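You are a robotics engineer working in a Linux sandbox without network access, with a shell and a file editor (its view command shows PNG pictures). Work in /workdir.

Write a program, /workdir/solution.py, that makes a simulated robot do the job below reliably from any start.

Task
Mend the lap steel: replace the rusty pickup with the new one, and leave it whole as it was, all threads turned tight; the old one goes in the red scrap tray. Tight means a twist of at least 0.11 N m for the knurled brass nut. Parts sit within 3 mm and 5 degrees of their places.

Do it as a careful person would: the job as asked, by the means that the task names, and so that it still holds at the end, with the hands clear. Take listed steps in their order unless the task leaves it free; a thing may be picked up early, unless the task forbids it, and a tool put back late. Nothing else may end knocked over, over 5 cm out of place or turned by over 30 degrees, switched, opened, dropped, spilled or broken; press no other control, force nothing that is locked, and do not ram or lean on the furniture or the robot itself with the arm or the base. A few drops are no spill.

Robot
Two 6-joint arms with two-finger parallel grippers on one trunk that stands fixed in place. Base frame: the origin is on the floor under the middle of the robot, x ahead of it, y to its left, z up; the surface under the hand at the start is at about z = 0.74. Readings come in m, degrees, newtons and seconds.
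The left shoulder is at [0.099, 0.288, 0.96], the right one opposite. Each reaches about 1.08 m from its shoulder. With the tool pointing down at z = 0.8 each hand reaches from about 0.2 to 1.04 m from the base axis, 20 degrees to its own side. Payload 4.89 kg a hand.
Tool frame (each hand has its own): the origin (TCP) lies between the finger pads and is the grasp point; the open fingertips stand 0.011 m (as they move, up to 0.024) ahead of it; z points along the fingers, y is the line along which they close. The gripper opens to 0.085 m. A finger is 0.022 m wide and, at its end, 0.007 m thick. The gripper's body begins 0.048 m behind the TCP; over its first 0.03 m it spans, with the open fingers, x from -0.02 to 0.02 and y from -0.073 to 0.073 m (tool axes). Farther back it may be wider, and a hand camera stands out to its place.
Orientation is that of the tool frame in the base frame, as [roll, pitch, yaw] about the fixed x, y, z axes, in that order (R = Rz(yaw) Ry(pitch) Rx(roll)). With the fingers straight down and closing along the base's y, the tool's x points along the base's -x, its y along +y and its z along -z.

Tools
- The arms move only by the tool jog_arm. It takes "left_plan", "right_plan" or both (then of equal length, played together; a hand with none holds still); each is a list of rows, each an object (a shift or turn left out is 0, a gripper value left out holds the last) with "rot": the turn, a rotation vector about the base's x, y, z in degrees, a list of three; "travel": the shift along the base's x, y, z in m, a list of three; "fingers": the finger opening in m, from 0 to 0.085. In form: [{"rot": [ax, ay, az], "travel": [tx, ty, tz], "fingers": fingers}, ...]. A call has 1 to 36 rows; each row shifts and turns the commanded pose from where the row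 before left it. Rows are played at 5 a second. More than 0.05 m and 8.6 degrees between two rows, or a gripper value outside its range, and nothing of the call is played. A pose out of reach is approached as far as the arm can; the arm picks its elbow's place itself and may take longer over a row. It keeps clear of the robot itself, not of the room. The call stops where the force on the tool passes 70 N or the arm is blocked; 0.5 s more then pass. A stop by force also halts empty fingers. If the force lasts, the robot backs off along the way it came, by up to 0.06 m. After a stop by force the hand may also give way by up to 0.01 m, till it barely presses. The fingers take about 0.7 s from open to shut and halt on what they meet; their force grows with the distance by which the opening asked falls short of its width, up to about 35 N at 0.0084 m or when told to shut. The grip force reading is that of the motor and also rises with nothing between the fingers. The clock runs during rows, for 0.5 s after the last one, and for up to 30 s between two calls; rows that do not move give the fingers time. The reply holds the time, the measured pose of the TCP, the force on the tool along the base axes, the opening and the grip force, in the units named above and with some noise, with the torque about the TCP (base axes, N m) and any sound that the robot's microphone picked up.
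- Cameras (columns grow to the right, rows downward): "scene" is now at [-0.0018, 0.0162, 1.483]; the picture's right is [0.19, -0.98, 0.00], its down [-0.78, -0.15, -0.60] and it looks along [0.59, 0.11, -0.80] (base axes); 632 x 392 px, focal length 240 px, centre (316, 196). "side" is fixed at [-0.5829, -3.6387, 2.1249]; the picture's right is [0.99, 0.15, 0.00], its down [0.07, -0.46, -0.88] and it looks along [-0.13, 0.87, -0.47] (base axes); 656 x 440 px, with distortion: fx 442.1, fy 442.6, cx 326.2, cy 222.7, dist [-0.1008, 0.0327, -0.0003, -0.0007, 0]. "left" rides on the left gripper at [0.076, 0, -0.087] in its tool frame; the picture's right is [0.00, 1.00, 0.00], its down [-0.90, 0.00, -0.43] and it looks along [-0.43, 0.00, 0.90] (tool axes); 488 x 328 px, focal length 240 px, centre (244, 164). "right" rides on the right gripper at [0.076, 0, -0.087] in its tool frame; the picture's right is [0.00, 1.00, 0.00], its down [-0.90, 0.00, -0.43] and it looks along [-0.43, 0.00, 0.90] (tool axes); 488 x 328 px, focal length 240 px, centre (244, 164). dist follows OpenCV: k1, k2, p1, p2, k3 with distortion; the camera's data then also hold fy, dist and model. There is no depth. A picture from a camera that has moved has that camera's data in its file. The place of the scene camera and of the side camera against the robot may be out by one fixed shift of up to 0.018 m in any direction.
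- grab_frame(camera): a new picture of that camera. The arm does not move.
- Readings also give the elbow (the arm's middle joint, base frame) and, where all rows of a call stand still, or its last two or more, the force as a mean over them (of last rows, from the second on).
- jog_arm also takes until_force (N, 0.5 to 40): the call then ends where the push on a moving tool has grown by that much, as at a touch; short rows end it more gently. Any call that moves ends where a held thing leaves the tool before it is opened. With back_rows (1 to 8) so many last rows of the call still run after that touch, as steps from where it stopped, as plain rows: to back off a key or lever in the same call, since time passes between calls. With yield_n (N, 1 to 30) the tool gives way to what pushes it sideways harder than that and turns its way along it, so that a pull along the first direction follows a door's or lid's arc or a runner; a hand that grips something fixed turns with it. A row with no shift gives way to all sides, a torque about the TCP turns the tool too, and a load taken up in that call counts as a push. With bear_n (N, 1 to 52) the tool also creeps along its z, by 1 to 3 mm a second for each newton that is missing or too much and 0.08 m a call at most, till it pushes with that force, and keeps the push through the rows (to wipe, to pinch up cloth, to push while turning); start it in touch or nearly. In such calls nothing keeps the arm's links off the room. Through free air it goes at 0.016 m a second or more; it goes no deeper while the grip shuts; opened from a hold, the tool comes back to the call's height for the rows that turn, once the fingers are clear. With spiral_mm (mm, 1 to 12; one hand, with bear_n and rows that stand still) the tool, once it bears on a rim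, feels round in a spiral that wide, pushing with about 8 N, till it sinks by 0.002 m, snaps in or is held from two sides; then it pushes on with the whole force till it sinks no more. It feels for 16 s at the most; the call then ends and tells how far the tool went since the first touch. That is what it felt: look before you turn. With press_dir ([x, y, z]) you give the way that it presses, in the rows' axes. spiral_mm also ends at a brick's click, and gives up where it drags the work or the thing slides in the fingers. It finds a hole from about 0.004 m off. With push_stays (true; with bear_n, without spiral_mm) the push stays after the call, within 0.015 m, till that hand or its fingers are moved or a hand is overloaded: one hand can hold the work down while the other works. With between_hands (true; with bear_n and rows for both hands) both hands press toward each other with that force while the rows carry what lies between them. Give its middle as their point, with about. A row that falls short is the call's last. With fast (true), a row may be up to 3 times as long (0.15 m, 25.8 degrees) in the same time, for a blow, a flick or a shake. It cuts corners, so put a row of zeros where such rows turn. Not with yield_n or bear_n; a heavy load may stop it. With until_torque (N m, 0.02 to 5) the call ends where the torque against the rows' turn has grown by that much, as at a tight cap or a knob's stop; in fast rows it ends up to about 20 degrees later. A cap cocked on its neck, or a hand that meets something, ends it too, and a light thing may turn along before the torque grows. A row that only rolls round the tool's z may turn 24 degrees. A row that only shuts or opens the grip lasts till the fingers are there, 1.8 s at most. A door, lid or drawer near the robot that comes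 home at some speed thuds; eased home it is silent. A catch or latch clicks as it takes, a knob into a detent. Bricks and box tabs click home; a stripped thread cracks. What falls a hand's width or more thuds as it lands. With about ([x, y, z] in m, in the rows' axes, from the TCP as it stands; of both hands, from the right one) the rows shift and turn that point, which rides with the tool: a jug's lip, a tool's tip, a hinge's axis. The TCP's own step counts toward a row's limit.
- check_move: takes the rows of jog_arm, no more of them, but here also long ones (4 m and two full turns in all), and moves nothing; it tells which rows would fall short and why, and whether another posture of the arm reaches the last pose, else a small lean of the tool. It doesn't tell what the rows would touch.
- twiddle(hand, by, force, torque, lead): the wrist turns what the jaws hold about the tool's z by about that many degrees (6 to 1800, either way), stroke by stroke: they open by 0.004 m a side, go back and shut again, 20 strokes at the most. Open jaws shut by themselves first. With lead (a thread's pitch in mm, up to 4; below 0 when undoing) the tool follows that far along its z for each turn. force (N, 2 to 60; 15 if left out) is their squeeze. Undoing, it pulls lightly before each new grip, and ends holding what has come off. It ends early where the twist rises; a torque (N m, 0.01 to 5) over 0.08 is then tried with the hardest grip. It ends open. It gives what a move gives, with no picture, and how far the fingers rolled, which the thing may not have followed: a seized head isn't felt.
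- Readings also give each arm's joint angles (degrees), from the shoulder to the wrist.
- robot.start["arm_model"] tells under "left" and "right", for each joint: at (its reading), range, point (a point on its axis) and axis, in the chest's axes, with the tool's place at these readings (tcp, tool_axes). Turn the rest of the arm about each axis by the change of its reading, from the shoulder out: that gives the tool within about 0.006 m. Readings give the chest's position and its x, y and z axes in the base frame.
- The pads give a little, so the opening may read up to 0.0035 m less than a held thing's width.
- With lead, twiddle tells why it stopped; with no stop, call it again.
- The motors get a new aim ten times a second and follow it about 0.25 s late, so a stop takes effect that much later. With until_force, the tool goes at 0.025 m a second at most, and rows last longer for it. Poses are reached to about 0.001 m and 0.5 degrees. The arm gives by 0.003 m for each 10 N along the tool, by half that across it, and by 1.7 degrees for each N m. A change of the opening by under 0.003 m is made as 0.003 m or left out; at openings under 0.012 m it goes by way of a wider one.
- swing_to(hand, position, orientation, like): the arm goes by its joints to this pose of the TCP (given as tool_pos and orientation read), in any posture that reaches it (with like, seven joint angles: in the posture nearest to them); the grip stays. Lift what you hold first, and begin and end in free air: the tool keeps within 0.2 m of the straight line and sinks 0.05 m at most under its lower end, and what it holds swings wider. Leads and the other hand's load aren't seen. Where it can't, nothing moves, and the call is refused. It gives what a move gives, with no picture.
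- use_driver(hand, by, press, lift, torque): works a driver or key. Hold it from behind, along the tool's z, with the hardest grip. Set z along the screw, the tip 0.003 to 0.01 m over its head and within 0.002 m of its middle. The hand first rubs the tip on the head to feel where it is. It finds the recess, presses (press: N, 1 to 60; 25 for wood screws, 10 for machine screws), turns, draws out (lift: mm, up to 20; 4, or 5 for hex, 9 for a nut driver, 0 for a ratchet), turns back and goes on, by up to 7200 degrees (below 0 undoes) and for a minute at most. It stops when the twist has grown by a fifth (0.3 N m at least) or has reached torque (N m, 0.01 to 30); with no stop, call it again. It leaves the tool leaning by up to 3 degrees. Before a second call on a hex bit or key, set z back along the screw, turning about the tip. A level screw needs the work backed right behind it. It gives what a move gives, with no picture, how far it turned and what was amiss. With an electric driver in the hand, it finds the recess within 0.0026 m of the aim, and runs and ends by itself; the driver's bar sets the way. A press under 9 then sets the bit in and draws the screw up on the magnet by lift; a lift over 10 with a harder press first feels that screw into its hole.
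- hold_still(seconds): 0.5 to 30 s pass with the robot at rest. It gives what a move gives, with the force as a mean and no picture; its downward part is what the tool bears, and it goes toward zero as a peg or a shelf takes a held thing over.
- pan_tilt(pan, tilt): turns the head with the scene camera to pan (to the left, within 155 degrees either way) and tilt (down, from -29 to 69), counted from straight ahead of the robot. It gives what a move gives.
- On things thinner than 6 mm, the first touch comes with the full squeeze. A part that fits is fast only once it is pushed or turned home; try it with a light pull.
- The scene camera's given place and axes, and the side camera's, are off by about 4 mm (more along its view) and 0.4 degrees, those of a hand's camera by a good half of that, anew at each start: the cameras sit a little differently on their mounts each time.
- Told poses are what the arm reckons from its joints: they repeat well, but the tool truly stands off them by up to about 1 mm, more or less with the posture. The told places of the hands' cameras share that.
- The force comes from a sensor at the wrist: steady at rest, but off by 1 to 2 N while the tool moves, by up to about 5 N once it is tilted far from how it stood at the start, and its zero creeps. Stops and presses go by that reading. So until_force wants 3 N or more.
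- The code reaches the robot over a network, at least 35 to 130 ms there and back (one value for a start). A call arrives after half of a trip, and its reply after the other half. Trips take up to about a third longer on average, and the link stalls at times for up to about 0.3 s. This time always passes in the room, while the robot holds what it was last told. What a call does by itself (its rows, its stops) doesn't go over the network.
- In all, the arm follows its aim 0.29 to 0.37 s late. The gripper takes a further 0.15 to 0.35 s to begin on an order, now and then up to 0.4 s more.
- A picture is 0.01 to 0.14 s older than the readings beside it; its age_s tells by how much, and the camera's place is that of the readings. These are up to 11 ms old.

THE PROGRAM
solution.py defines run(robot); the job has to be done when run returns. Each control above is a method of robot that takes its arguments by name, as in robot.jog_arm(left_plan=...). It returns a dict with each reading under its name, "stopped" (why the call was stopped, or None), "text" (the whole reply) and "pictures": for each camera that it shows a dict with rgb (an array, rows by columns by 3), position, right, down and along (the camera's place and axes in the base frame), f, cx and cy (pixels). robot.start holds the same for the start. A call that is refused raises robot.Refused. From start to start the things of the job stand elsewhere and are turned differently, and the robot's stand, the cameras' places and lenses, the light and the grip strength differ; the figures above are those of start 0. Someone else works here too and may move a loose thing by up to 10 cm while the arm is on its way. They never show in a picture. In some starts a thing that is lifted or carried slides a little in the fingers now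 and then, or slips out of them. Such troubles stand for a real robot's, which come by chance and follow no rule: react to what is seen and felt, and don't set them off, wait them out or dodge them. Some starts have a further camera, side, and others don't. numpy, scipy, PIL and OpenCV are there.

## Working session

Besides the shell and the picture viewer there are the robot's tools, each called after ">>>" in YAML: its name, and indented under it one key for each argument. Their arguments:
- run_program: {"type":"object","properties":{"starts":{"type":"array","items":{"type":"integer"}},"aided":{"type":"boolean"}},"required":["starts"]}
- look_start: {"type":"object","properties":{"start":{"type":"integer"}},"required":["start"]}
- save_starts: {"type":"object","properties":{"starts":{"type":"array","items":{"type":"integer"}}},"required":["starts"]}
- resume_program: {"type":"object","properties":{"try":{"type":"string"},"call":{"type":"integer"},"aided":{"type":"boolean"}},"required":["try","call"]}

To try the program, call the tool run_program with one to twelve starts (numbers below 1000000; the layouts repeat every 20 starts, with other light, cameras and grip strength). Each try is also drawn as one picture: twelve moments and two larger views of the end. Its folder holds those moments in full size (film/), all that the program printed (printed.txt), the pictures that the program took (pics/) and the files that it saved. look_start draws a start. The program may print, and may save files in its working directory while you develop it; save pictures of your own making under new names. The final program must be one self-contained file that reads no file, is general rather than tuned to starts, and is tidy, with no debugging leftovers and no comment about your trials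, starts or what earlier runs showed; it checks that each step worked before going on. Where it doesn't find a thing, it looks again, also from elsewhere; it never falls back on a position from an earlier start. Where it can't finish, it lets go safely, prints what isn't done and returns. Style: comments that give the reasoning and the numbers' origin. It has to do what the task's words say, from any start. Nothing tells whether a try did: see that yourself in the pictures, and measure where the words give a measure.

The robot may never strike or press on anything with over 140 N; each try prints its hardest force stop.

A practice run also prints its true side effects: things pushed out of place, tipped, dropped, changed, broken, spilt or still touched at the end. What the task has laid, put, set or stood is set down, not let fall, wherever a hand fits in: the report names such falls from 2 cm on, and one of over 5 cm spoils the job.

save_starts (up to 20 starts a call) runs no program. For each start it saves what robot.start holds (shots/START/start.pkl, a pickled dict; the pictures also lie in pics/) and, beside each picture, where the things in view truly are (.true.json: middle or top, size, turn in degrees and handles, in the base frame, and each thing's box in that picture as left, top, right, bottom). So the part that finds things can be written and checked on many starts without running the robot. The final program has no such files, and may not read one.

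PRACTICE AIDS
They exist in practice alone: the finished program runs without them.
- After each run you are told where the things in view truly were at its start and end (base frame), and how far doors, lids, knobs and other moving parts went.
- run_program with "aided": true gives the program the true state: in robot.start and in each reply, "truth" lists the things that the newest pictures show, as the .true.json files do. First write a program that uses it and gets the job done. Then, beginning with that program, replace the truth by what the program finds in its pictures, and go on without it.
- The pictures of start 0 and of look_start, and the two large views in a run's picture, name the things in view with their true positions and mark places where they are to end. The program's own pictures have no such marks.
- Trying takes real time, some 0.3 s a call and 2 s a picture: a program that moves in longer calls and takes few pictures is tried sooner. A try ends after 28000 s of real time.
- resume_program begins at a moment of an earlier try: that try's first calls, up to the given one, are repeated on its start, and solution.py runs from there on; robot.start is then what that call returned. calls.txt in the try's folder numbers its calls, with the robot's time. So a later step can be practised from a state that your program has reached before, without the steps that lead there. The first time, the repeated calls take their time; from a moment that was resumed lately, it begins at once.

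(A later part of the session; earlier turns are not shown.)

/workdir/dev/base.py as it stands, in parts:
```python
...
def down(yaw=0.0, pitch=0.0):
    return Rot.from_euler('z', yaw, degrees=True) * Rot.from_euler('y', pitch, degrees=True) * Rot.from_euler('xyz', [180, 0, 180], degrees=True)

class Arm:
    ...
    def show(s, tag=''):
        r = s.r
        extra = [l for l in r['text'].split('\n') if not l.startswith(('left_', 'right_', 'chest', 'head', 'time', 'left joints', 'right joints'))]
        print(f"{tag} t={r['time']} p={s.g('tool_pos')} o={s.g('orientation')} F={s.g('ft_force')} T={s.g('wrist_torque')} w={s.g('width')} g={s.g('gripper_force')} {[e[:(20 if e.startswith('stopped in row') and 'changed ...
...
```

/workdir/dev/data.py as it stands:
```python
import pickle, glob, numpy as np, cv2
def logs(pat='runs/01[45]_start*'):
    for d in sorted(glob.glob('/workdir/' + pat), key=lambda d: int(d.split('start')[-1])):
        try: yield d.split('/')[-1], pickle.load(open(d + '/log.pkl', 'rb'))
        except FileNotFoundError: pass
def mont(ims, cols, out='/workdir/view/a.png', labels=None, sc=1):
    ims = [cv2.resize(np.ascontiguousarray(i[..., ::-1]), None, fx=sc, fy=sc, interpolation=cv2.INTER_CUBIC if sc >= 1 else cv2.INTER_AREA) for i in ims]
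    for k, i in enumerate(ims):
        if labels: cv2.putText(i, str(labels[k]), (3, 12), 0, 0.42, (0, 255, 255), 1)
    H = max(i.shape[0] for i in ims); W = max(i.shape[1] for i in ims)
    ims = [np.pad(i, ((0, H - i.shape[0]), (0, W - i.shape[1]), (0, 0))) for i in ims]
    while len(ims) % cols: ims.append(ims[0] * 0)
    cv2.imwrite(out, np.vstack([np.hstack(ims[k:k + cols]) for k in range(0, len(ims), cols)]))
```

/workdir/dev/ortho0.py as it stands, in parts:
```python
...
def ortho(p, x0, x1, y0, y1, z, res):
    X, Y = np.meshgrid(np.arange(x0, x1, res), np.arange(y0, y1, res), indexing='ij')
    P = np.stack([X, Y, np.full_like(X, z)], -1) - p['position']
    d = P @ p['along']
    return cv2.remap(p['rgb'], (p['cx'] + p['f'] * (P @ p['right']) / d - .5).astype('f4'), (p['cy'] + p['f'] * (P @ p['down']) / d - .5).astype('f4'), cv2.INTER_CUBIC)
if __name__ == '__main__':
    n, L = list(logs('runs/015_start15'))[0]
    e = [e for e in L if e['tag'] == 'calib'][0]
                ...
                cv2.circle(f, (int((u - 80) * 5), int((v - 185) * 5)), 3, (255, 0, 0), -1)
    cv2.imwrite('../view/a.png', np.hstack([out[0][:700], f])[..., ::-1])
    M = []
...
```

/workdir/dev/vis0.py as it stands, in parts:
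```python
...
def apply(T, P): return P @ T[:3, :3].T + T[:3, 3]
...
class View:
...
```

View /workdir/view/a.png

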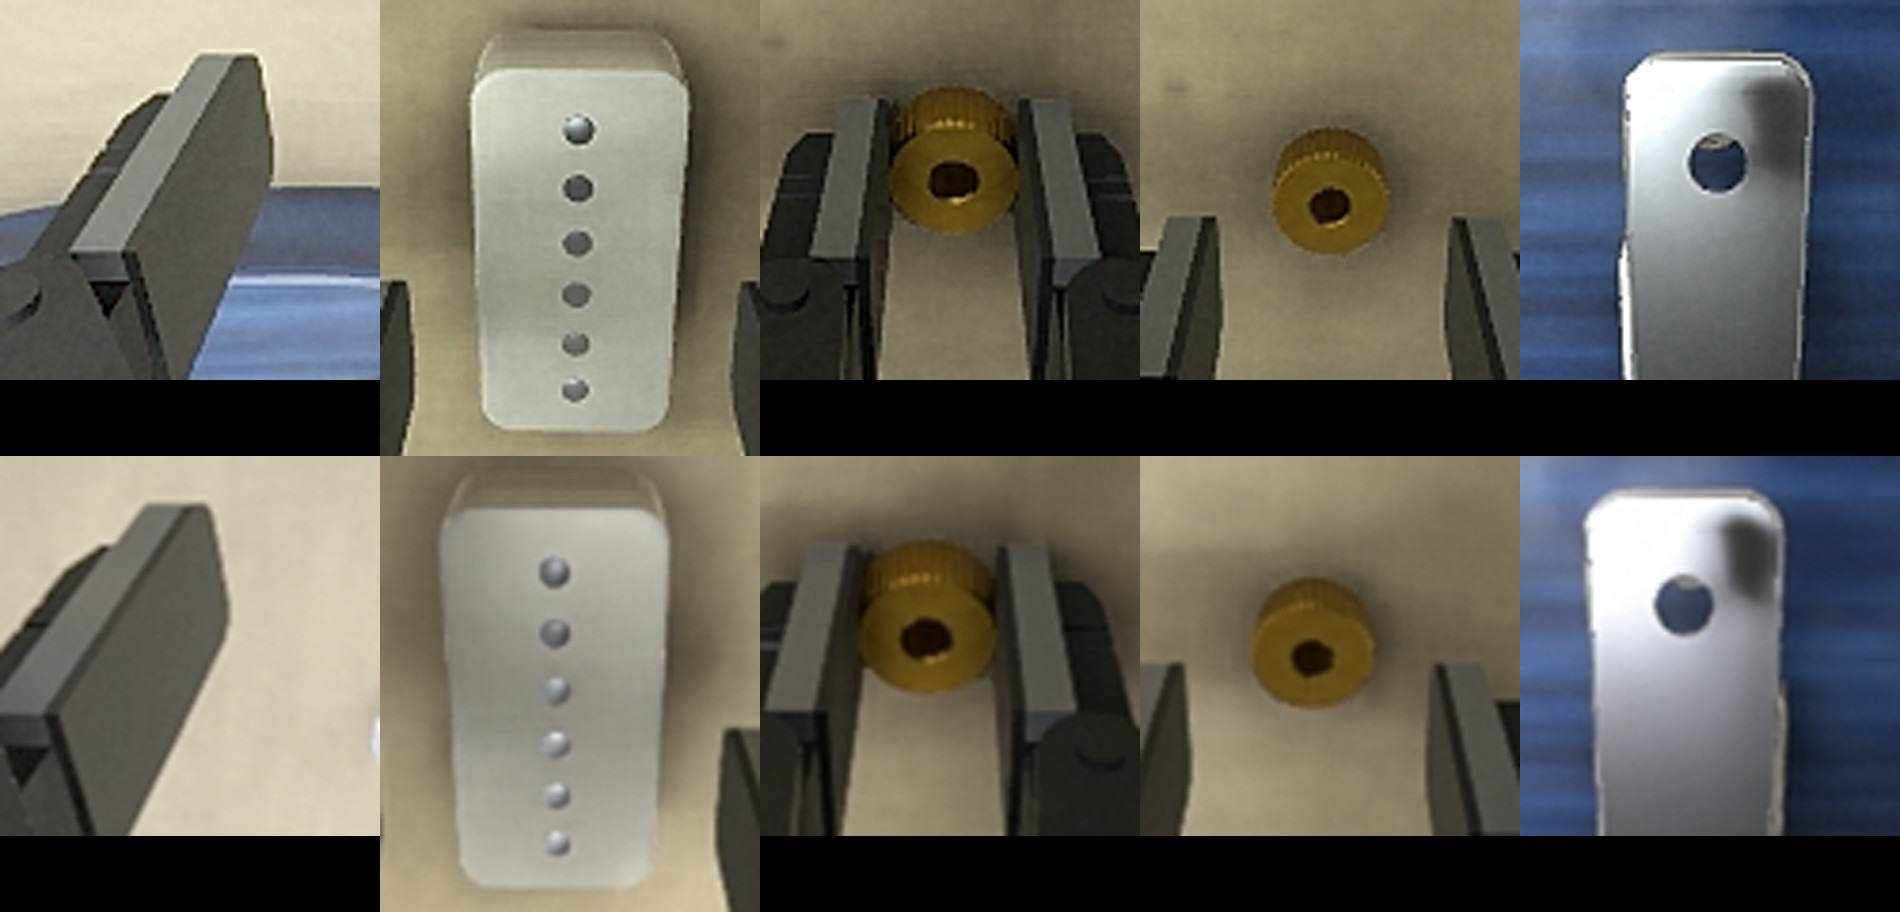

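```bash
cd /workdir/dev && cat > chk1.py <<'E'
from data import *; from vis0 import *
np.set_printoptions(precision=2, suppress=True, linewidth=200)
C={}
for n,L in logs():
    o=[];r=[]
    for e in L[1:]:
        if e['tag']=='scene': continue
        v=View(e['pic']); o.append((v.tool[:3,3]-e['pos'])*1000)
        r.append((Rot.from_matrix(v.tool[:3,:3])*Rot.from_euler('xyz',e['ori'],degrees=True).inv()).as_rotvec(degrees=True))
    print(n,round(e['pic']['f']),round(L[0]['pic']['f']),np.mean(o,0),np.std(o,0),np.abs(o-np.mean(o,0)).max(0),np.mean(r,0),np.std(r,0))
    for e in L:
        if not (e['tag'].startswith(('above','near','after')) or e['tag']=='scene'): continue
        v=View(e['pic']); k='S ' if e['tag']=='scene' else 'H '
        for t in e['truth']:
            if k=='H ' and t['name'] not in e['tag'] and t['name']!='red scrap tray' and t['name']!='lap steel guitar': continue
            if 'centre' not in t: continue
            pts={'new pickup':[('new',[0,.009,.011]),('new',[.02,-.009,.011]),('table',[0,.04,-.011]),('table',[.0,-.04,-.011])],'rusty pickup':[('rust',[0,.009,.011])],'hand rest':[('rest',[x,0,.005]) for x in (-.04,-.02,0,.02,.04)],'knurled brass nut':[('nut',[.006,0,.005])],'red scrap tray':[('red',[0,.04,-.01])],'lap steel guitar':[('blue',[-.171,-.02,.01]),('blue',[-.171,.02,.01])]}.get(t['name'],[])
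            for nm,p in pts:
                if nm=='table' and t['centre'][2]>.76: continue
                P=apply(inv(v.cam),Rot.from_euler('z',t['yaw'],degrees=True).apply(p)+t['centre']); u=v.pix(P).round().astype(int)
                if 0<=u[0]<v.rgb.shape[1] and 0<=u[1]<(190 if k=='H ' else 390):
                    c=np.log(v.img[u[1],u[0]]+8); C.setdefault(k+nm,[]).append([c[0]-c[1],c[1]-c[2],np.exp(c).max()-8])
for k in sorted(C): print(k,len(C[k]),*np.percentile(C[k],[1,10,50,90,99],axis=0).T)
E
python chk1.py; python -c "
from data import *
ims=[];lab=[]
for n,L in logs(): ims.append(L[0]['pic']['rgb']);lab.append(n)
mont(ims[:16],4,labels=lab,sc=0.75)"
```

```text
014_start1 240 262 [ 0.26 -0.63 -0.16] [0.19 0.2  0.19] [0.52 0.47 0.57] [-0.01  0.03 -0.02] [0.03 0.03 0.03]
014_start2 240 274 [-0.95  0.02 -0.19] [0.2  0.17 0.18] [0.49 0.41 0.55] [-0.08  0.03 -0.02] [0.03 0.03 0.03]
014_start3 240 274 [ 0.4  -0.48 -0.06] [0.2  0.17 0.21] [0.64 0.53 0.67] [ 0.02 -0.04  0.09] [0.04 0.04 0.03]
014_start4 240 292 [ 0.66  0.4  -0.02] [0.19 0.2  0.17] [0.67 0.51 0.53] [ 0.02 -0.07  0.02] [0.03 0.03 0.02]
014_start5 240 271 [ 0.35 -0.77 -0.01] [0.19 0.16 0.19] [0.51 0.38 0.44] [-0.05 -0.05 -0.06] [0.04 0.04 0.03]
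014_start6 240 252 [-0.72 -0.38 -0.18] [0.17 0.17 0.19] [0.52 0.5  0.51] [ 0.01  0.   -0.04] [0.04 0.03 0.03]
015_start7 240 243 [ 0.78 -0.5   0.1 ] [0.18 0.15 0.18] [0.55 0.4  0.4 ] [-0.02 -0.05 -0.03] [0.03 0.03 0.03]
015_start8 240 287 [-0.96  0.62  0.16] [0.18 0.13 0.18] [0.5  0.28 0.44] [-0.03 -0.02 -0.02] [0.04 0.04 0.02]
015_start9 240 315 [ 0.56  0.56 -0.04] [0.16 0.18 0.18] [0.41 0.46 0.47] [ 0.02 -0.02  0.07] [0.04 0.03 0.03]
015_start10 240 268 [-0.42 -1.08  0.06] [0.18 0.17 0.18] [0.53 0.45 0.47] [-0.01  0.07 -0.04] [0.03 0.04 0.03]
015_start11 240 326 [-0.2   1.14  0.07] [0.17 0.17 0.18] [0.48 0.41 0.53] [0.04 0.04 0.02] [0.03 0.03 0.03]
015_start12 240 254 [-0.05 -1.   -0.06] [0.21 0.14 0.17] [0.49 0.52 0.4 ] [ 0.02  0.06 -0.07] [0.04 0.04 0.03]
015_start13 240 245 [ 0.87 -0.18  0.07] [0.21 0.18 0.2 ] [0.61 0.67 0.62] [-0.02 -0.05 -0.06] [0.03 0.03 0.03]
015_start14 240 260 [-0.29 -1.04  0.16] [0.19 0.15 0.16] [0.5  0.45 0.51] [-0.06 -0.08 -0.01] [0.03 0.03 0.04]
015_start15 240 278 [0.53 0.68 0.03] [0.18 0.2  0.19] [0.55 0.58 0.57] [-0.03  0.    0.02] [0.04 0.04 0.03]
015_start16 240 264 [ 0.38 -0.55 -0.19] [0.17 0.16 0.18] [0.48 0.44 0.49] [-0.11  0.02  0.05] [0.03 0.04 0.03]
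015_start17 240 323 [ 0.28  0.47 -0.26] [0.17 0.18 0.19] [0.41 0.42 0.47] [0.02 0.04 0.02] [0.04 0.04 0.04]
015_start18 240 275 [-0.51  0.73  0.03] [0.18 0.17 0.16] [0.69 0.62 0.42] [-0.05  0.02 -0.11] [0.03 0.03 0.04]
H blue 183 [-0.36 -0.32 -0.22 -0.14 -0.11] [-0.42 -0.39 -0.35 -0.3  -0.27] [ 71.23  85.37 100.25 112.21 125.1 ]
H new 90 [-0.31 -0.18  0.03  0.1   0.13] [-0.4  -0.34  0.09  0.24  0.28] [ 37.38  83.18 126.39 204.75 243.23]
H nut 76 [0.15 0.21 0.26 0.3  0.36] [0.49 0.86 1.03 1.14 1.23] [ 52.99  80.69 101.47 121.25 161.19]
H red 23 [0.49 0.52 0.59 0.96 1.01] [0.02 0.13 0.57 0.65 0.66] [ 51.74  68.94  91.23 111.58 121.83]
H rest 550 [-0.35 -0.29  0.02  0.11  0.14] [-0.42 -0.36  0.04  0.26  0.3 ] [ 37.08  51.9  113.69 150.63 172.07]
H rust 37 [0.49 0.5  0.56 0.59 0.63] [0.44 0.47 0.55 0.62 0.68] [ 74.44  79.97  98.23 119.29 130.11]
H table 54 [-0.04  0.    0.06  0.11  0.13] [0.01 0.06 0.2  0.26 0.29] [ 58.75  88.99 142.56 189.27 235.41]
S blue 4 [-0.31 -0.3  -0.26 -0.25 -0.25] [-0.43 -0.43 -0.4  -0.38 -0.38] [ 89.38  91.98 104.91 124.7  129.96]
S new 40 [-0.03 -0.    0.03  0.07  0.13] [0.   0.04 0.1  0.2  0.28] [101.82 148.3  196.43 237.53 248.57]
S nut 20 [-0.23 -0.01  0.11  0.24  0.27] [-0.38 -0.23  0.16  0.61  0.72] [ 61.59  73.03 107.05 168.11 207.57]
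S red 20 [0.15 0.85 0.94 1.   1.04] [0.02 0.04 0.09 0.12 0.16] [ 92.34 103.03 117.97 131.73 155.13]
S rest 100 [-0.35 -0.32 -0.08  0.09  0.23] [-0.47 -0.43 -0.22  0.06  0.18] [ 64.34  79.68 110.68 157.95 179.34]
S rust 20 [-0.14 -0.04  0.03  0.22  0.45] [-0.36 -0.24  0.03  0.05  0.31] [ 54.13  86.04 114.5  162.83 179.39]
S table 38 [-0.01  0.    0.06  0.1   0.14] [0.04 0.07 0.17 0.25 0.28] [109.79 137.47 162.22 213.19 241.19]
```

View /workdir/view/a.png

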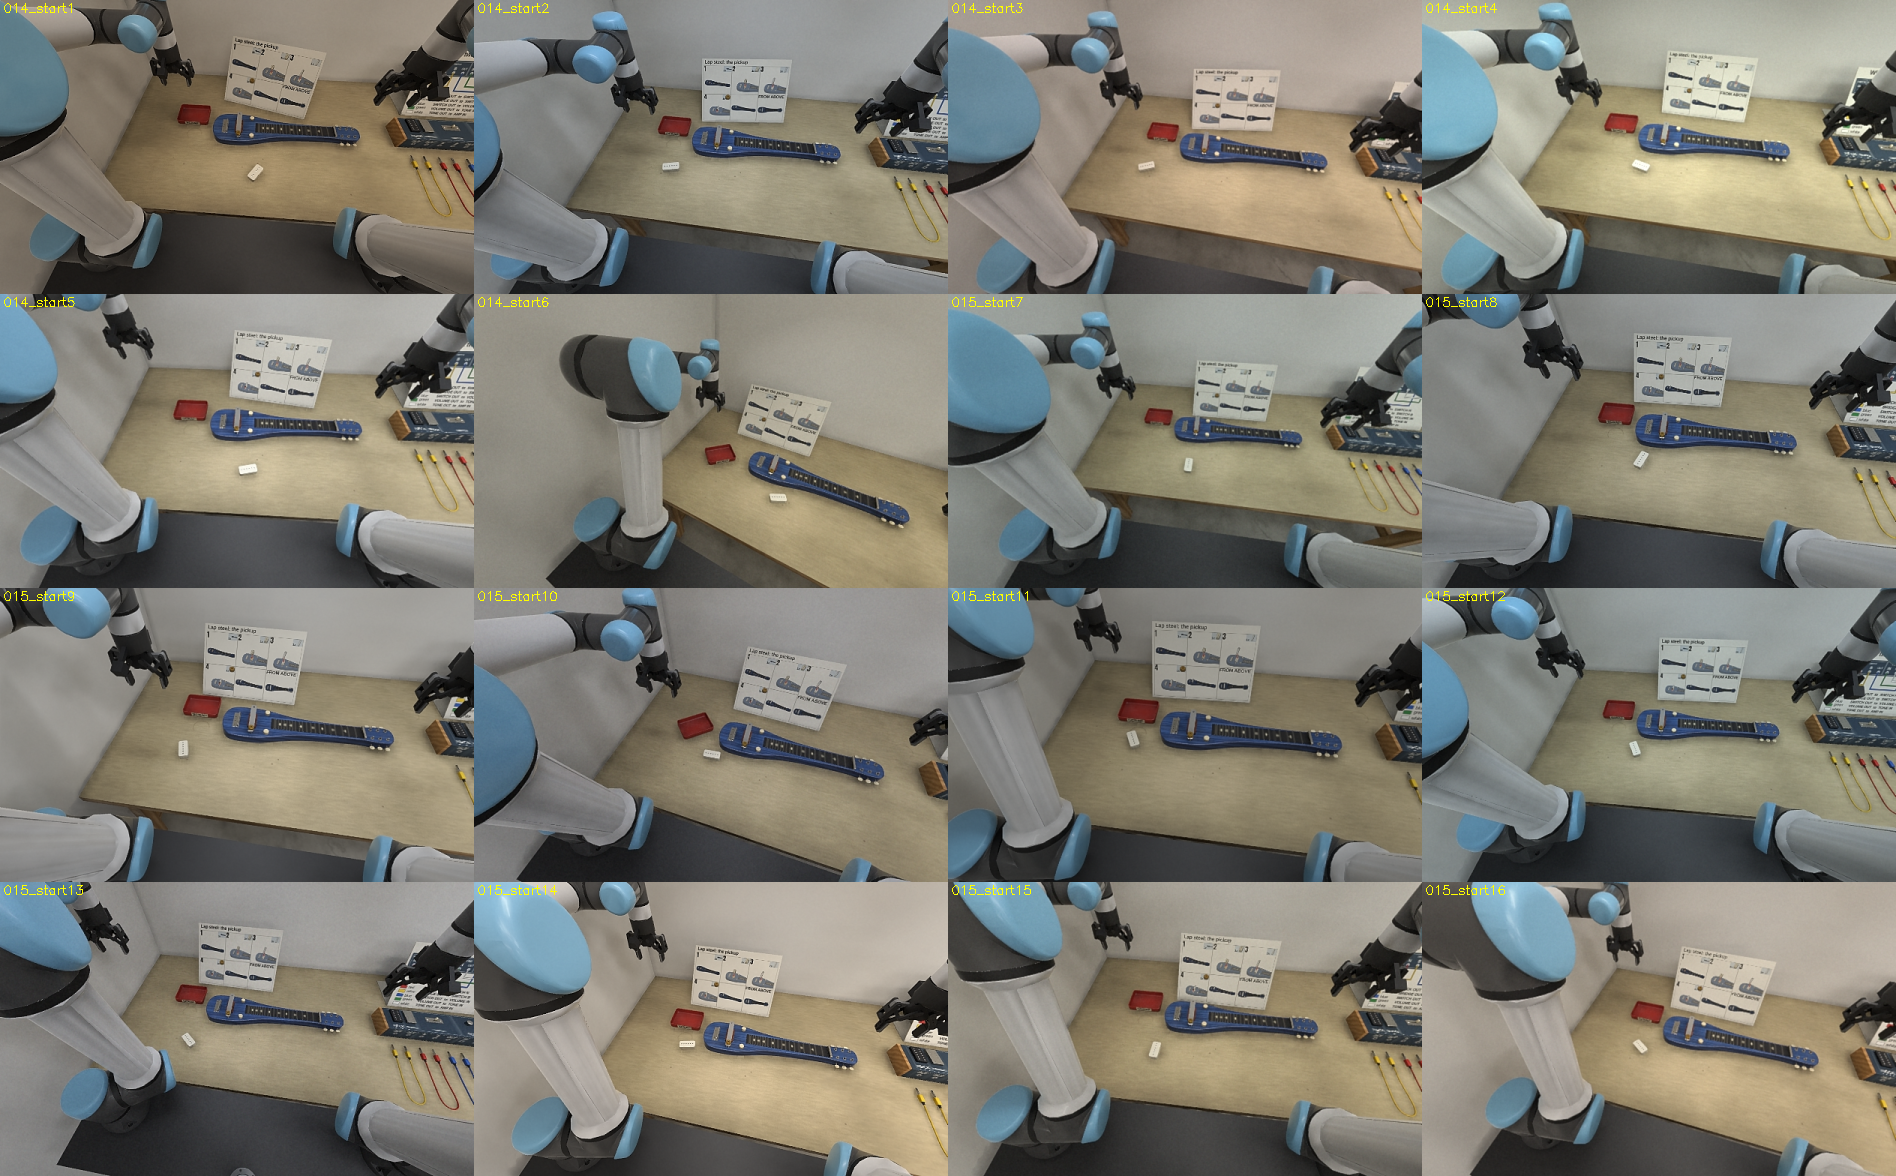

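```bash
cd /workdir/dev && cat > o2.py <<'E'
from ortho0 import *; from vis0 import *
S,M=pickle.load(open('ba.pkl','rb'))
n,L=list(logs('runs/015_start15'))[0]
def cal(e):
    v=View(e['pic']); T=v.tool@M[n][0]; p=dict(e['pic']); p.update(position=T[:3,3]-M[n][1],right=T[:3,0],down=T[:3,1],along=T[:3,2]); return p
out=[]
for p in (cal(L[1]),L[0]['pic']):
    im=ortho(p,0.575-0.1,0.575+0.1,0.05-0.58,0.05+0.32,0.776,0.0005)[:400,:1800]
    for k in range(0,im.shape[1],40):
        im[::4,k]=255
        if k%80==40: cv2.putText(im,str(round(-580+k/2)),(k,12),0,0.4,(255,0,0))
    for k in range(0,im.shape[0],40):
        im[k,::4]=255; cv2.putText(im,str(round(-100+k/2)),(0,k),0,0.4,(255,0,0))
    out.append(im)
cv2.imwrite('../view/a.png',np.vstack(out)[...,::-1])
E
python o2.py
```

```text
(no output)
```

View /workdir/view/a.png

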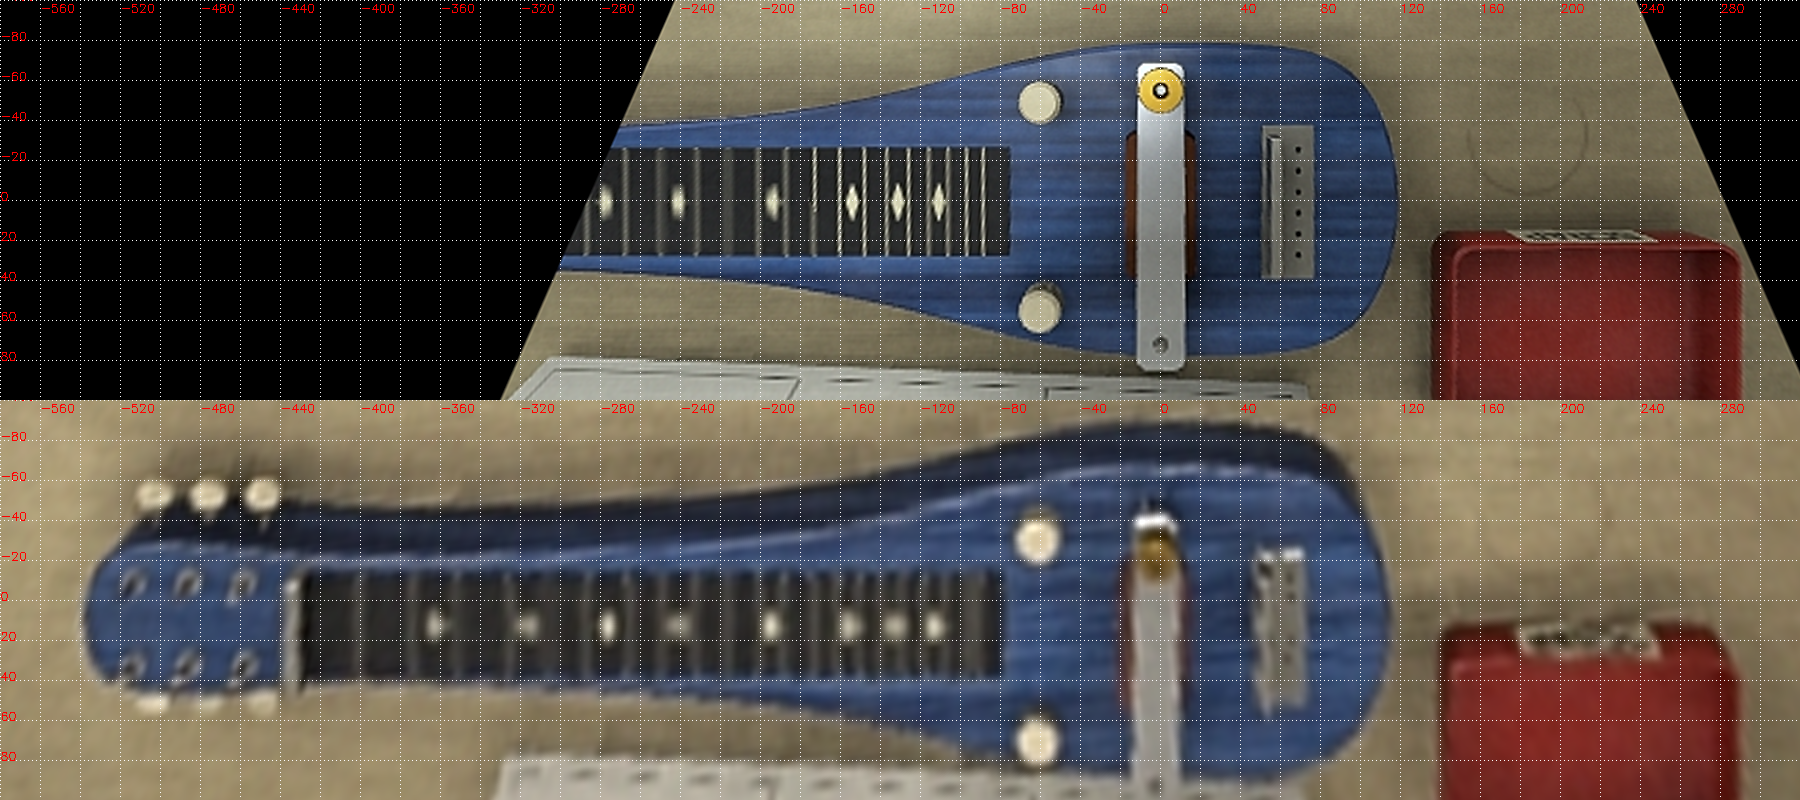

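```bash
mkdir -p /workdir/src && cd /workdir/src && cat > a_geometry.py <<'E'
from dataclasses import dataclass

import cv2
import numpy as np
from numpy.linalg import inv, norm
from scipy.spatial.transform import Rotation

MM = 0.001


# ---------------------------------------------------------------------------
# Poses (4 x 4 matrices; m and degrees)
# ---------------------------------------------------------------------------

def frame(position=(0, 0, 0), roll=0.0, pitch=0.0, yaw=0.0):
    pose = np.eye(4)
    pose[:3, :3] = Rotation.from_euler("xyz", [roll, pitch, yaw], degrees=True).as_matrix()
    pose[:3, 3] = position
    return pose


def hand_down(position, yaw=0.0, lean=0.0):
    """A tool pose with the fingers down; at yaw 0 the camera is on the robot's side."""
    return frame(position, pitch=lean, yaw=yaw) @ frame(roll=180, yaw=180)


def nudged(pose, change):
    """The pose shifted (mm) and turned (degrees) along its own six axes."""
    return pose @ frame(np.multiply(change[:3], MM), *change[3:])


def raised(pose, height):
    return frame((0, 0, height)) @ pose


def apply(pose, points):
    return np.asarray(points) @ pose[:3, :3].T + pose[:3, 3]


def place_of(pose):
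    return pose[:3, 3].copy()


def yaw_of(pose):
    """The heading of the y axis, so that it also serves for a hand that points down."""
    return np.degrees(np.arctan2(-pose[0, 1], pose[1, 1]))


def tilt_of(pose):
    return np.degrees(np.arccos(min(1.0, abs(pose[2, 2]))))


def turn_between(start, goal):
    return Rotation.from_matrix(goal[:3, :3] @ start[:3, :3].T).as_rotvec(degrees=True)


def wrapped(angle, period=360):
    return (angle + period / 2) % period - period / 2


# ---------------------------------------------------------------------------
# What the things look like
# ---------------------------------------------------------------------------
# A shape is a table of points on its edges. Beside its place, each row holds the
# edge's direction, the way out of the face that it bounds, whether that face is
# the brighter side (1), the darker (-1) or either (0), and whether the edge shows
# only when it faces the camera (1), only when it faces away (-1) or always (0).
POINT, ALONG, OUT, BRIGHT, FACING = slice(0, 3), slice(3, 6), slice(6, 9), 9, 10


def edge_rows(points_mm, along, out, bright, facing):
    rows = np.zeros((len(points_mm), 11))
    rows[:, POINT], rows[:, ALONG], rows[:, OUT] = points_mm * MM, along, out
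    rows[:, BRIGHT], rows[:, FACING] = bright, facing
    return rows


def line(start, end, out, count, bright=0):
    way = np.subtract(end, start)
    share = (np.arange(count)[:, None] + 0.5) / count
    return edge_rows(start + share * way, way / norm(way), out, bright, 0)


def circle(middle, radius, count, bright=0, facing=0):
    angle = (np.arange(count) + 0.5) * 2 * np.pi / count
    out = np.c_[np.cos(angle), np.sin(angle), np.zeros(count)]
    return edge_rows(middle + radius * out, np.cross([0, 0, 1], out), out, bright, facing)


def rectangle(half_x, half_y, z, corner, spacing, bright=0):
    """The straight sides of a level rectangle with rounded corners."""
    x, y = half_x - corner, half_y - corner
    sides = []
    for s in (-1, 1):
        sides.append(line((-x, s * half_y, z), (x, s * half_y, z), (0, s, 0), round(2 * x / spacing), bright))
        sides.append(line((s * half_x, -y, z), (s * half_x, y, z), (s, 0, 0), 8, bright))
    return np.vstack(sides)


E
cat > c_view.py <<'E'
# ---------------------------------------------------------------------------
# Pictures
# ---------------------------------------------------------------------------

def fingertip_reach(opening):
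    """How far the fingertips stand ahead of the TCP; they swing forward as they shut."""
    return np.interp(opening, [0.02, 0.034, 0.045, 0.06, 0.085], [0.0244, 0.0232, 0.0219, 0.0191, 0.0112])


class View:
    """A picture with its camera's pose; for the hand camera, with the tool's pose and opening too."""

    def __init__(self, picture, tool=None, opening=None, mount=None):
        self.image = cv2.GaussianBlur(picture["rgb"].astype(np.float32), (0, 0), 0.6)
        self.focal = picture["f"]
        self.centre = np.array([picture["cx"], picture["cy"]]) - 0.5    # told from the first pixel's corner
        self.tool, self.opening = tool, opening
        self.camera = frame(picture["position"])
        axes = np.transpose([picture["right"], picture["down"], picture["along"]])
        self.camera[:3, :3] = Rotation.from_matrix(axes).as_matrix()
        if mount is not None:
            self.camera = tool @ mount

    def pixels(self, points):
        """Where points given in the camera's axes show."""
        return self.centre + self.focal * points[..., :2] / np.maximum(points[..., 2:], MM)

    def sample(self, pixels):
        return cv2.remap(self.image, pixels.astype(np.float32), None, cv2.INTER_CUBIC,
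                         borderMode=cv2.BORDER_REPLICATE)

    def shows(self, pixels):
        """Whether pixels lie in the picture and clear of the gripper."""
        height, width = self.image.shape[:2]
        u, v = pixels[..., 0], pixels[..., 1]
        free = (u > 3) & (u < width - 4) & (v > 3) & (v < height - 4)
        if self.opening is None:
            return free
        tool_to_camera = inv(self.camera) @ self.tool
        for side in (-1, 1):
            # A finger hides what lies outside its pad and below its tip. Past the pad
            # (35 px) its links fall away toward the picture's corner, 1 px in 3.
            tip = [(x, side * self.opening / 2, fingertip_reach(self.opening)) for x in (0.011, -0.011)]
            near, far = self.pixels(apply(tool_to_camera, tip))
            outward = side * (u - far[0])
            free &= (outward < -2) | (v < near[1] - 3 + np.maximum(outward - 35, 0) / 3)
        return free & (v < height - 22)     # the palm fills the last rows

    def find_edges(self, pose, edges, reach):
        """Look across each edge of a shape, up to reach pixels, for that edge in the picture.

        The pose is given in the camera's axes. Returns the spots found, the directions
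        looked along, a weight for each (0: no edge there) and which edges are in view.
        """
        points = apply(pose, edges[:, POINT])
        spots = self.pixels(points)
        along = self.pixels(points + 0.1 * MM * edges[:, ALONG] @ pose[:3, :3].T) - spots
        along /= norm(along, axis=1, keepdims=True) + 1e-9
        out = edges[:, OUT] @ pose[:3, :3].T
        across = along[:, ::-1] * [-1, 1]
        across *= np.sign(np.sum((self.pixels(points + 0.1 * MM * out) - spots) * across, 1, keepdims=True))
        in_view = self.shows(spots) & (np.sum(points * out, 1) * edges[:, FACING] <= 0)

        steps = np.arange(-reach - 1, reach + 1.25, 0.5)
        track = spots[:, None] + steps[:, None] * across[:, None]
        colours = np.mean([self.sample(track + k * along[:, None]) for k in (-1, 0, 1)], axis=0)
        drop = colours[:, :-2] - colours[:, 2:]
        contrast = np.sqrt(np.mean(drop ** 2, axis=2))
        before, here, after = contrast[:, :-2], contrast[:, 1:-1], contrast[:, 2:]
        is_edge = (here >= before) & (here > after) & (drop.mean(2)[:, 1:-1] * edges[:, [BRIGHT]] >= 0)
        is_edge &= here > 3.5       # grey levels a pixel; the grain of the pictures stays under it
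        merit = is_edge * here * np.exp(-(steps[2:-2] / reach) ** 2)
        best = np.arange(len(edges)), merit.argmax(1)
        # The top of a parabola through three samples places the edge between them.
        bend = np.minimum(before[best] - 2 * here[best] + after[best], -1e-6)
        offset = is_edge[best] * (steps[2:-2][best[1]] + 0.25 * (before[best] - after[best]) / bend)
        weight = in_view * is_edge[best] * np.minimum(here[best] / 12, 1)
        return spots + offset[:, None] * across, across, weight, in_view

    def from_above(self, middle, z, cells, step):
        """The level plane at height z as a map (rows along x), and where it is in view."""
        offsets = np.arange(-cells, cells + 1) * step
        x, y = np.meshgrid(middle[0] + offsets, middle[1] + offsets, indexing="ij")
        pixels = self.pixels(apply(inv(self.camera), np.dstack([x, y, np.full_like(x, z)])))
        return np.maximum(self.sample(np.clip(pixels, -1, 2000)), 0), self.shows(pixels)


def refine(layout, spread, reaches):
    """Adjust some unknowns till shapes lie on their edges in the pictures.

    layout(unknowns) lists (view, pose in the camera's axes, edges); spread is how far each
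    unknown is expected to be from zero. Edges are sought anew in each round, within a
    shrinking reach, and those that disagree with the rest count for less. Returns the
    unknowns and, for each entry of the layout, the share of its edges found within a pixel.
    """
    unknowns = np.zeros(len(spread))
    stiffness = np.asarray(spread, float) ** -2

    def misses(values):
        return [np.sum((view.pixels(apply(pose, edges[:, POINT])) - spots) * across, axis=1)
                for (view, pose, edges), (spots, across, _, _) in zip(layout(values), found)]

    for reach in reaches:
        found = [view.find_edges(pose, edges, reach) for view, pose, edges in layout(unknowns)]
        trust = np.concatenate([weight for _, _, weight, _ in found]) / (0.3 * reach) ** 2
        miss = np.concatenate(misses(unknowns))
        slope = np.array([np.concatenate(misses(unknowns + 0.01 * unit)) - miss
                          for unit in np.eye(len(spread))]) / 0.01
        change = np.zeros(len(spread))
        for tolerance in (1.0, 0.5, 0.25, 0.2):
            weight = trust / (1 + ((miss + change @ slope) / (tolerance * reach)) ** 2)
            change = -np.linalg.solve(slope * weight @ slope.T + np.diag(stiffness),
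                                      slope * weight @ miss + stiffness * unknowns)
        unknowns = unknowns + change
    # A shape with under 40 % of its edges in view can't score in full.
    shares = [np.sum((weight > 0) & (abs(miss) < 1)) / max(in_view.sum(), 0.4 * len(miss))
              for miss, (_, _, weight, in_view) in zip(misses(unknowns), found)]
    return unknowns, shares


E
cd ../dev && cat > lib.py <<'E'
import glob
for _f in sorted(glob.glob('/workdir/src/[a-d]_*.py')): exec(compile(open(_f).read(), _f, 'exec'))
from data import *
np.set_printoptions(precision=2, suppress=True, linewidth=220)
def tool_of(e): return frame(e['pos'], *e['ori'])
def view_of(e, mount=None, mask=True): return View(e['pic'], tool_of(e), e['width'] if mask else None, mount)
def tr(e, name):
    t = [t for t in e['truth'] if t['name'] == name]
    return t[0] if t else None
def draw(v, items, sc=2, crop=None):
    im = cv2.resize((255 * (np.clip(v.image, 0, 255) / 255) ** .8).astype('u1'), None, fx=sc, fy=sc, interpolation=cv2.INTER_CUBIC)
    for T, E in items:
        sp, ac, w, iv = v.find_edges(T, E, 2); U = v.pixels(apply(T, E[:, :3]))
        for u, s, a, b in zip(U, sp, w, iv):
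            if abs(u).max() < 2000: cv2.circle(im, tuple(np.round(((u + .5) * sc - .5) * 8).astype(int).tolist()), 8, (0, 0, 255) if not b else (0, 255, 0) if a > 0 and norm(u - s) < 1 else (255, 0, 0), -1, cv2.LINE_AA, 3)
    if crop:
        c = np.clip((U.mean(0) * sc).astype(int), crop, np.array(im.shape[1::-1]) - crop); im = im[c[1] - crop[1]:c[1] + crop[1], c[0] - crop[0]:c[0] + crop[0]]
    return im
E
cat > ba2.py <<'E'
from lib import *
S0 = dict(bx=37.7, by0=49.5, by1=75.7, bz=39.6, hy=68, hd=10.38, hr=1.4, fx=27.1, fy=-75, fz=37.4, fw=1.0, fzz=38.3, kx=50, ky=-56, kz=50, kr=9.3,
          a=8.6, b=42.65, c=42.65, d=49.5, e=-28, g=44)
S0.update({f'f{i}': y for i, y in enumerate([-87.9, -96.1, -105.3, -114.8, -124.8, -135.7, -146.7, -159.0])})
def guitar(s):
    g = type('o', (), s); E = []
    for k in (-1, 1):
        E.append(line([k * g.bx, 58, g.bz], [k * g.bx, 74, g.bz], [k, 0, 0], 6))
        E.append(line([k * g.fx, -76, g.fz], [k * g.fx, -160, g.fz], [k, 0, 0], 24, -1))
        E.append(circle([k * g.kx, g.ky, g.kz], g.kr, 24, 1))
    E.append(line([-36, g.by1, g.bz], [36, g.by1, g.bz], [0, 1, 0], 16))
    E.append(line([-25, g.fy, g.fz], [25, g.fy, g.fz], [0, 1, 0], 10, -1))
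    for i in range(6): E.append(circle([(i - 2.5) * g.hd, g.hy, g.bz], g.hr, 8, -1))
    for i in range(8):
        for k in (-1, 1): E.append(line([-32, s[f'f{i}'] + k * g.fw, g.fzz], [32, s[f'f{i}'] + k * g.fw, g.fzz], [0, k, 0], 2, 1))
    return np.vstack(E)
def fingers(s):
    g = type('o', (), s); E = []
    for k in (-1, 1):
        E += [line([11, k * 44, g.a], [11, k * 48.5, g.a], [0, 0, 1], 6, -1), line([7, k * g.b, 11], [-7, k * g.b, 11], [0, -k, 0], 8, -1),
              line([-11, k * g.c, 6], [-11, k * g.c, -22], [0, -k, 0], 12, -1), line([11, k * g.d, 6], [11, k * g.d, -25], [0, k, 0], 10), line([11, k * g.g, 6], [11, k * g.g, -25], [0, -k, 0], 10, 1),
              line([11, k * 45, g.e], [11, k * 48.5, g.e], [0, 0, -1], 5, 1)]
    return np.vstack(E)
if __name__ == '__main__':
    D = []
    for n, L in logs():
        c = [e for e in L if e['tag'] == 'calib']; r = tr(c[0], 'hand rest')['centre']
        V = [view_of(e) for e in c]; B = [view_of(e, mask=False) for e in c]
        D.append((n, V, B, frame([r[0], r[1], 0.74]), inv(V[0].tool) @ V[0].camera))
    keys = list(S0); S = dict(S0); X = np.zeros((len(D), 12))
    def lay(d, x, EG, EF):
        M = nudged(d[4], x[:6]); G = nudged(d[3], x[6:])
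        return [(v, inv(v.tool @ M) @ G, EG) for v in d[1]] + [(v, inv(M), EF) for v in d[2]]
    def res(d, x, EG, EF, ms):
        return np.concatenate([((v.pixels(apply(T, E[:, :3])) - m[0]) * m[1]).sum(1) * m[2] for (v, T, E), m in zip(lay(d, x, EG, EF), ms)])
    EG, EF = guitar(S), fingers(S)
    for i, d in enumerate(D):
        best = None
        for s in [(a, b) for a in (-3, 0, 3) for b in (-3, 0, 3)]:
            x0 = np.r_[s, 0]
            x, q = refine(lambda x: lay(d, np.r_[x + x0, np.zeros(9)], EG[:-32], EF)[1:5], [4, 4, 4], [8, 6, 4, 3])
            if best is None or np.mean(q) > best[0]: best = np.mean(q), x + x0
        X[i, :3] = best[1]
    for it, reach in enumerate([4, 4, 4, 4, 3, 3, 3, 2, 2, 2, 2, 2]):
        EG, EF = guitar(S), fingers(S)
        dE = [(guitar({**S, k: S[k] + .01}), fingers({**S, k: S[k] + .01})) for k in keys]
        ns = len(keys); A = np.zeros((ns + X.size,) * 2); B = np.zeros(len(A)); rr = []
        for i, d in enumerate(D):
            ms = [v.find_edges(T, E, reach) for v, T, E in lay(d, X[i], EG, EF)]
            r = res(d, X[i], EG, EF, ms); rr.append(r)
            J = np.array([(res(d, X[i], a, b, ms) - r) / .01 for a, b in dE] + [(res(d, X[i] + .01 * e, EG, EF, ms) - r) / .01 for e in np.eye(12)]).T
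            w = 4 / (1 + (r / (0.2 * reach)) ** 2)
            idx = np.r_[np.arange(ns), ns + 12 * i + np.arange(12)]
            A[np.ix_(idx, idx)] += J.T @ (J * w[:, None]); B[idx] -= J.T @ (w * r)
            pr = 1 / np.array([2, 2, 3, .3, .3, .3, .7, .7, .3, .05, .05, .05]) ** 2
            A[idx[ns:], idx[ns:]] += pr; B[idx[ns:]] -= pr * X[i]
        A[range(ns), range(ns)] += 0.01
        dx = np.linalg.solve(A, B); X += dx[ns:].reshape(X.shape)
        for k, v in zip(keys, dx): S[k] += v
    r = np.concatenate(rr); print('median abs res', np.median(np.abs(r[r != 0])))
    print({k: round(float(v), 2) for k, v in S.items()})
    for d, x, r in zip(D, X, rr): print(d[0], x, np.median(np.abs(r[r != 0])).round(2))
    print(X.mean(0), X.std(0))
    pickle.dump((S, {d[0]: (nudged(d[4], x[:6]), nudged(d[3], x[6:]), x[6:9] / 1000) for d, x in zip(D, X)}), open('ba2.pkl', 'wb'))
    l = lay(D[4], X[4], EG, EF)
    mont([draw(l[k + 5][0], [l[k][1:], l[k + 5][1:]]) for k in (1, 4)], 2)
E
time python ba2.py
```

```text
median abs res 0.128968326727477
{'bx': 37.74, 'by0': 49.5, 'by1': 75.81, 'bz': 38.82, 'hy': 68.05, 'hd': 10.38, 'hr': 1.2, 'fx': 27.12, 'fy': -74.42, 'fz': 36.53, 'fw': 1.1, 'fzz': 37.65, 'kx': 49.89, 'ky': -57.77, 'kz': 46.77, 'kr': 10.02, 'a': 7.6, 'b': 42.59, 'c': 42.75, 'd': 49.25, 'e': -26.23, 'g': 44.06, 'f0': -87.81, 'f1': -96.0, 'f2': -105.28, 'f3': -114.83, 'f4': -124.66, 'f5': -135.5, 'f6': -146.51, 'f7': -158.77}
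014_start1 [ 0.09  1.91  2.51 -0.12  0.09  0.1  -0.04 -0.11 -0.09 -0.02 -0.04 -0.03] 0.13
014_start2 [-3.81  1.15  1.6  -0.2   0.29  0.13  0.    0.17  0.1   0.01 -0.    0.02] 0.1
014_start3 [ 1.35 -1.96 -0.08  0.05 -0.02  0.03 -0.36 -0.3  -0.14 -0.08 -0.05  0.02] 0.11
014_start4 [-1.2  -1.24 -1.01  0.18 -0.1   0.02  0.05 -0.09  0.8  -0.03  0.   -0.02] 0.17
014_start5 [ 3.03  1.46  1.85  0.11  0.04 -0.27  0.27  0.29 -0.   -0.03 -0.01  0.08] 0.11
014_start6 [-2.12  2.3   3.11  0.17  0.07 -0.18  0.11 -0.03  0.16  0.03 -0.03  0.06] 0.11
015_start7 [-2.16 -2.77  0.08 -0.03  0.17  0.14 -0.33  0.46 -0.31  0.05 -0.01  0.03] 0.1
015_start8 [-0.13 -1.17  3.82  0.11  0.18  0.09 -0.61  0.5  -0.55 -0.02  0.01  0.07] 0.11
015_start9 [-1.81 -1.74  0.99  0.22  0.11 -0.09 -0.33 -0.22  0.25 -0.02 -0.01  0.12] 0.2
015_start10 [ 1.3  -1.86  2.4   0.01  0.01  0.01  0.17 -0.03  0.27 -0.   -0.01  0.02] 0.18
015_start11 [-2.76 -2.23  1.5  -0.05  0.19  0.08  0.02 -0.14  0.1  -0.03 -0.04  0.02] 0.1
015_start12 [ 0.21 -0.2  -1.25  0.11  0.11 -0.14 -0.12 -0.1  -0.2  -0.03 -0.02  0.02] 0.1
015_start13 [-0.34  0.59 -2.22  0.15 -0.11 -0.   -0.41 -0.02  0.12  0.03 -0.02  0.01] 0.1
015_start14 [ 1.42  0.61  3.52  0.15  0.21  0.31 -0.55 -0.13 -0.33  0.01 -0.02 -0.04] 0.15
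015_start15 [-2.1  -1.27 -4.92 -0.08 -0.01 -0.29 -0.06 -0.46  0.34 -0.07 -0.07  0.03] 0.15
015_start16 [ 1.15  0.62 -0.66  0.13  0.3  -0.12 -0.58  0.03 -0.42  0.01  0.   -0.01] 0.19
015_start17 [ 0.72 -0.33 -2.54 -0.27 -0.01 -0.13 -0.1   0.26 -0.   -0.   -0.    0.  ] 0.13
015_start18 [ 1.58  0.5  -1.23  0.24  0.19  0.09  0.   -0.06 -0.11 -0.02 -0.04 -0.05] 0.12
[-0.31 -0.31  0.42  0.05  0.09 -0.01 -0.16  0.    0.   -0.01 -0.02  0.02] [1.79 1.49 2.3  0.14 0.12 0.15 0.26 0.24 0.31 0.03 0.02 0.04]
real	0m7.029s
user	0m10.664s
sys	0m0.294s
```

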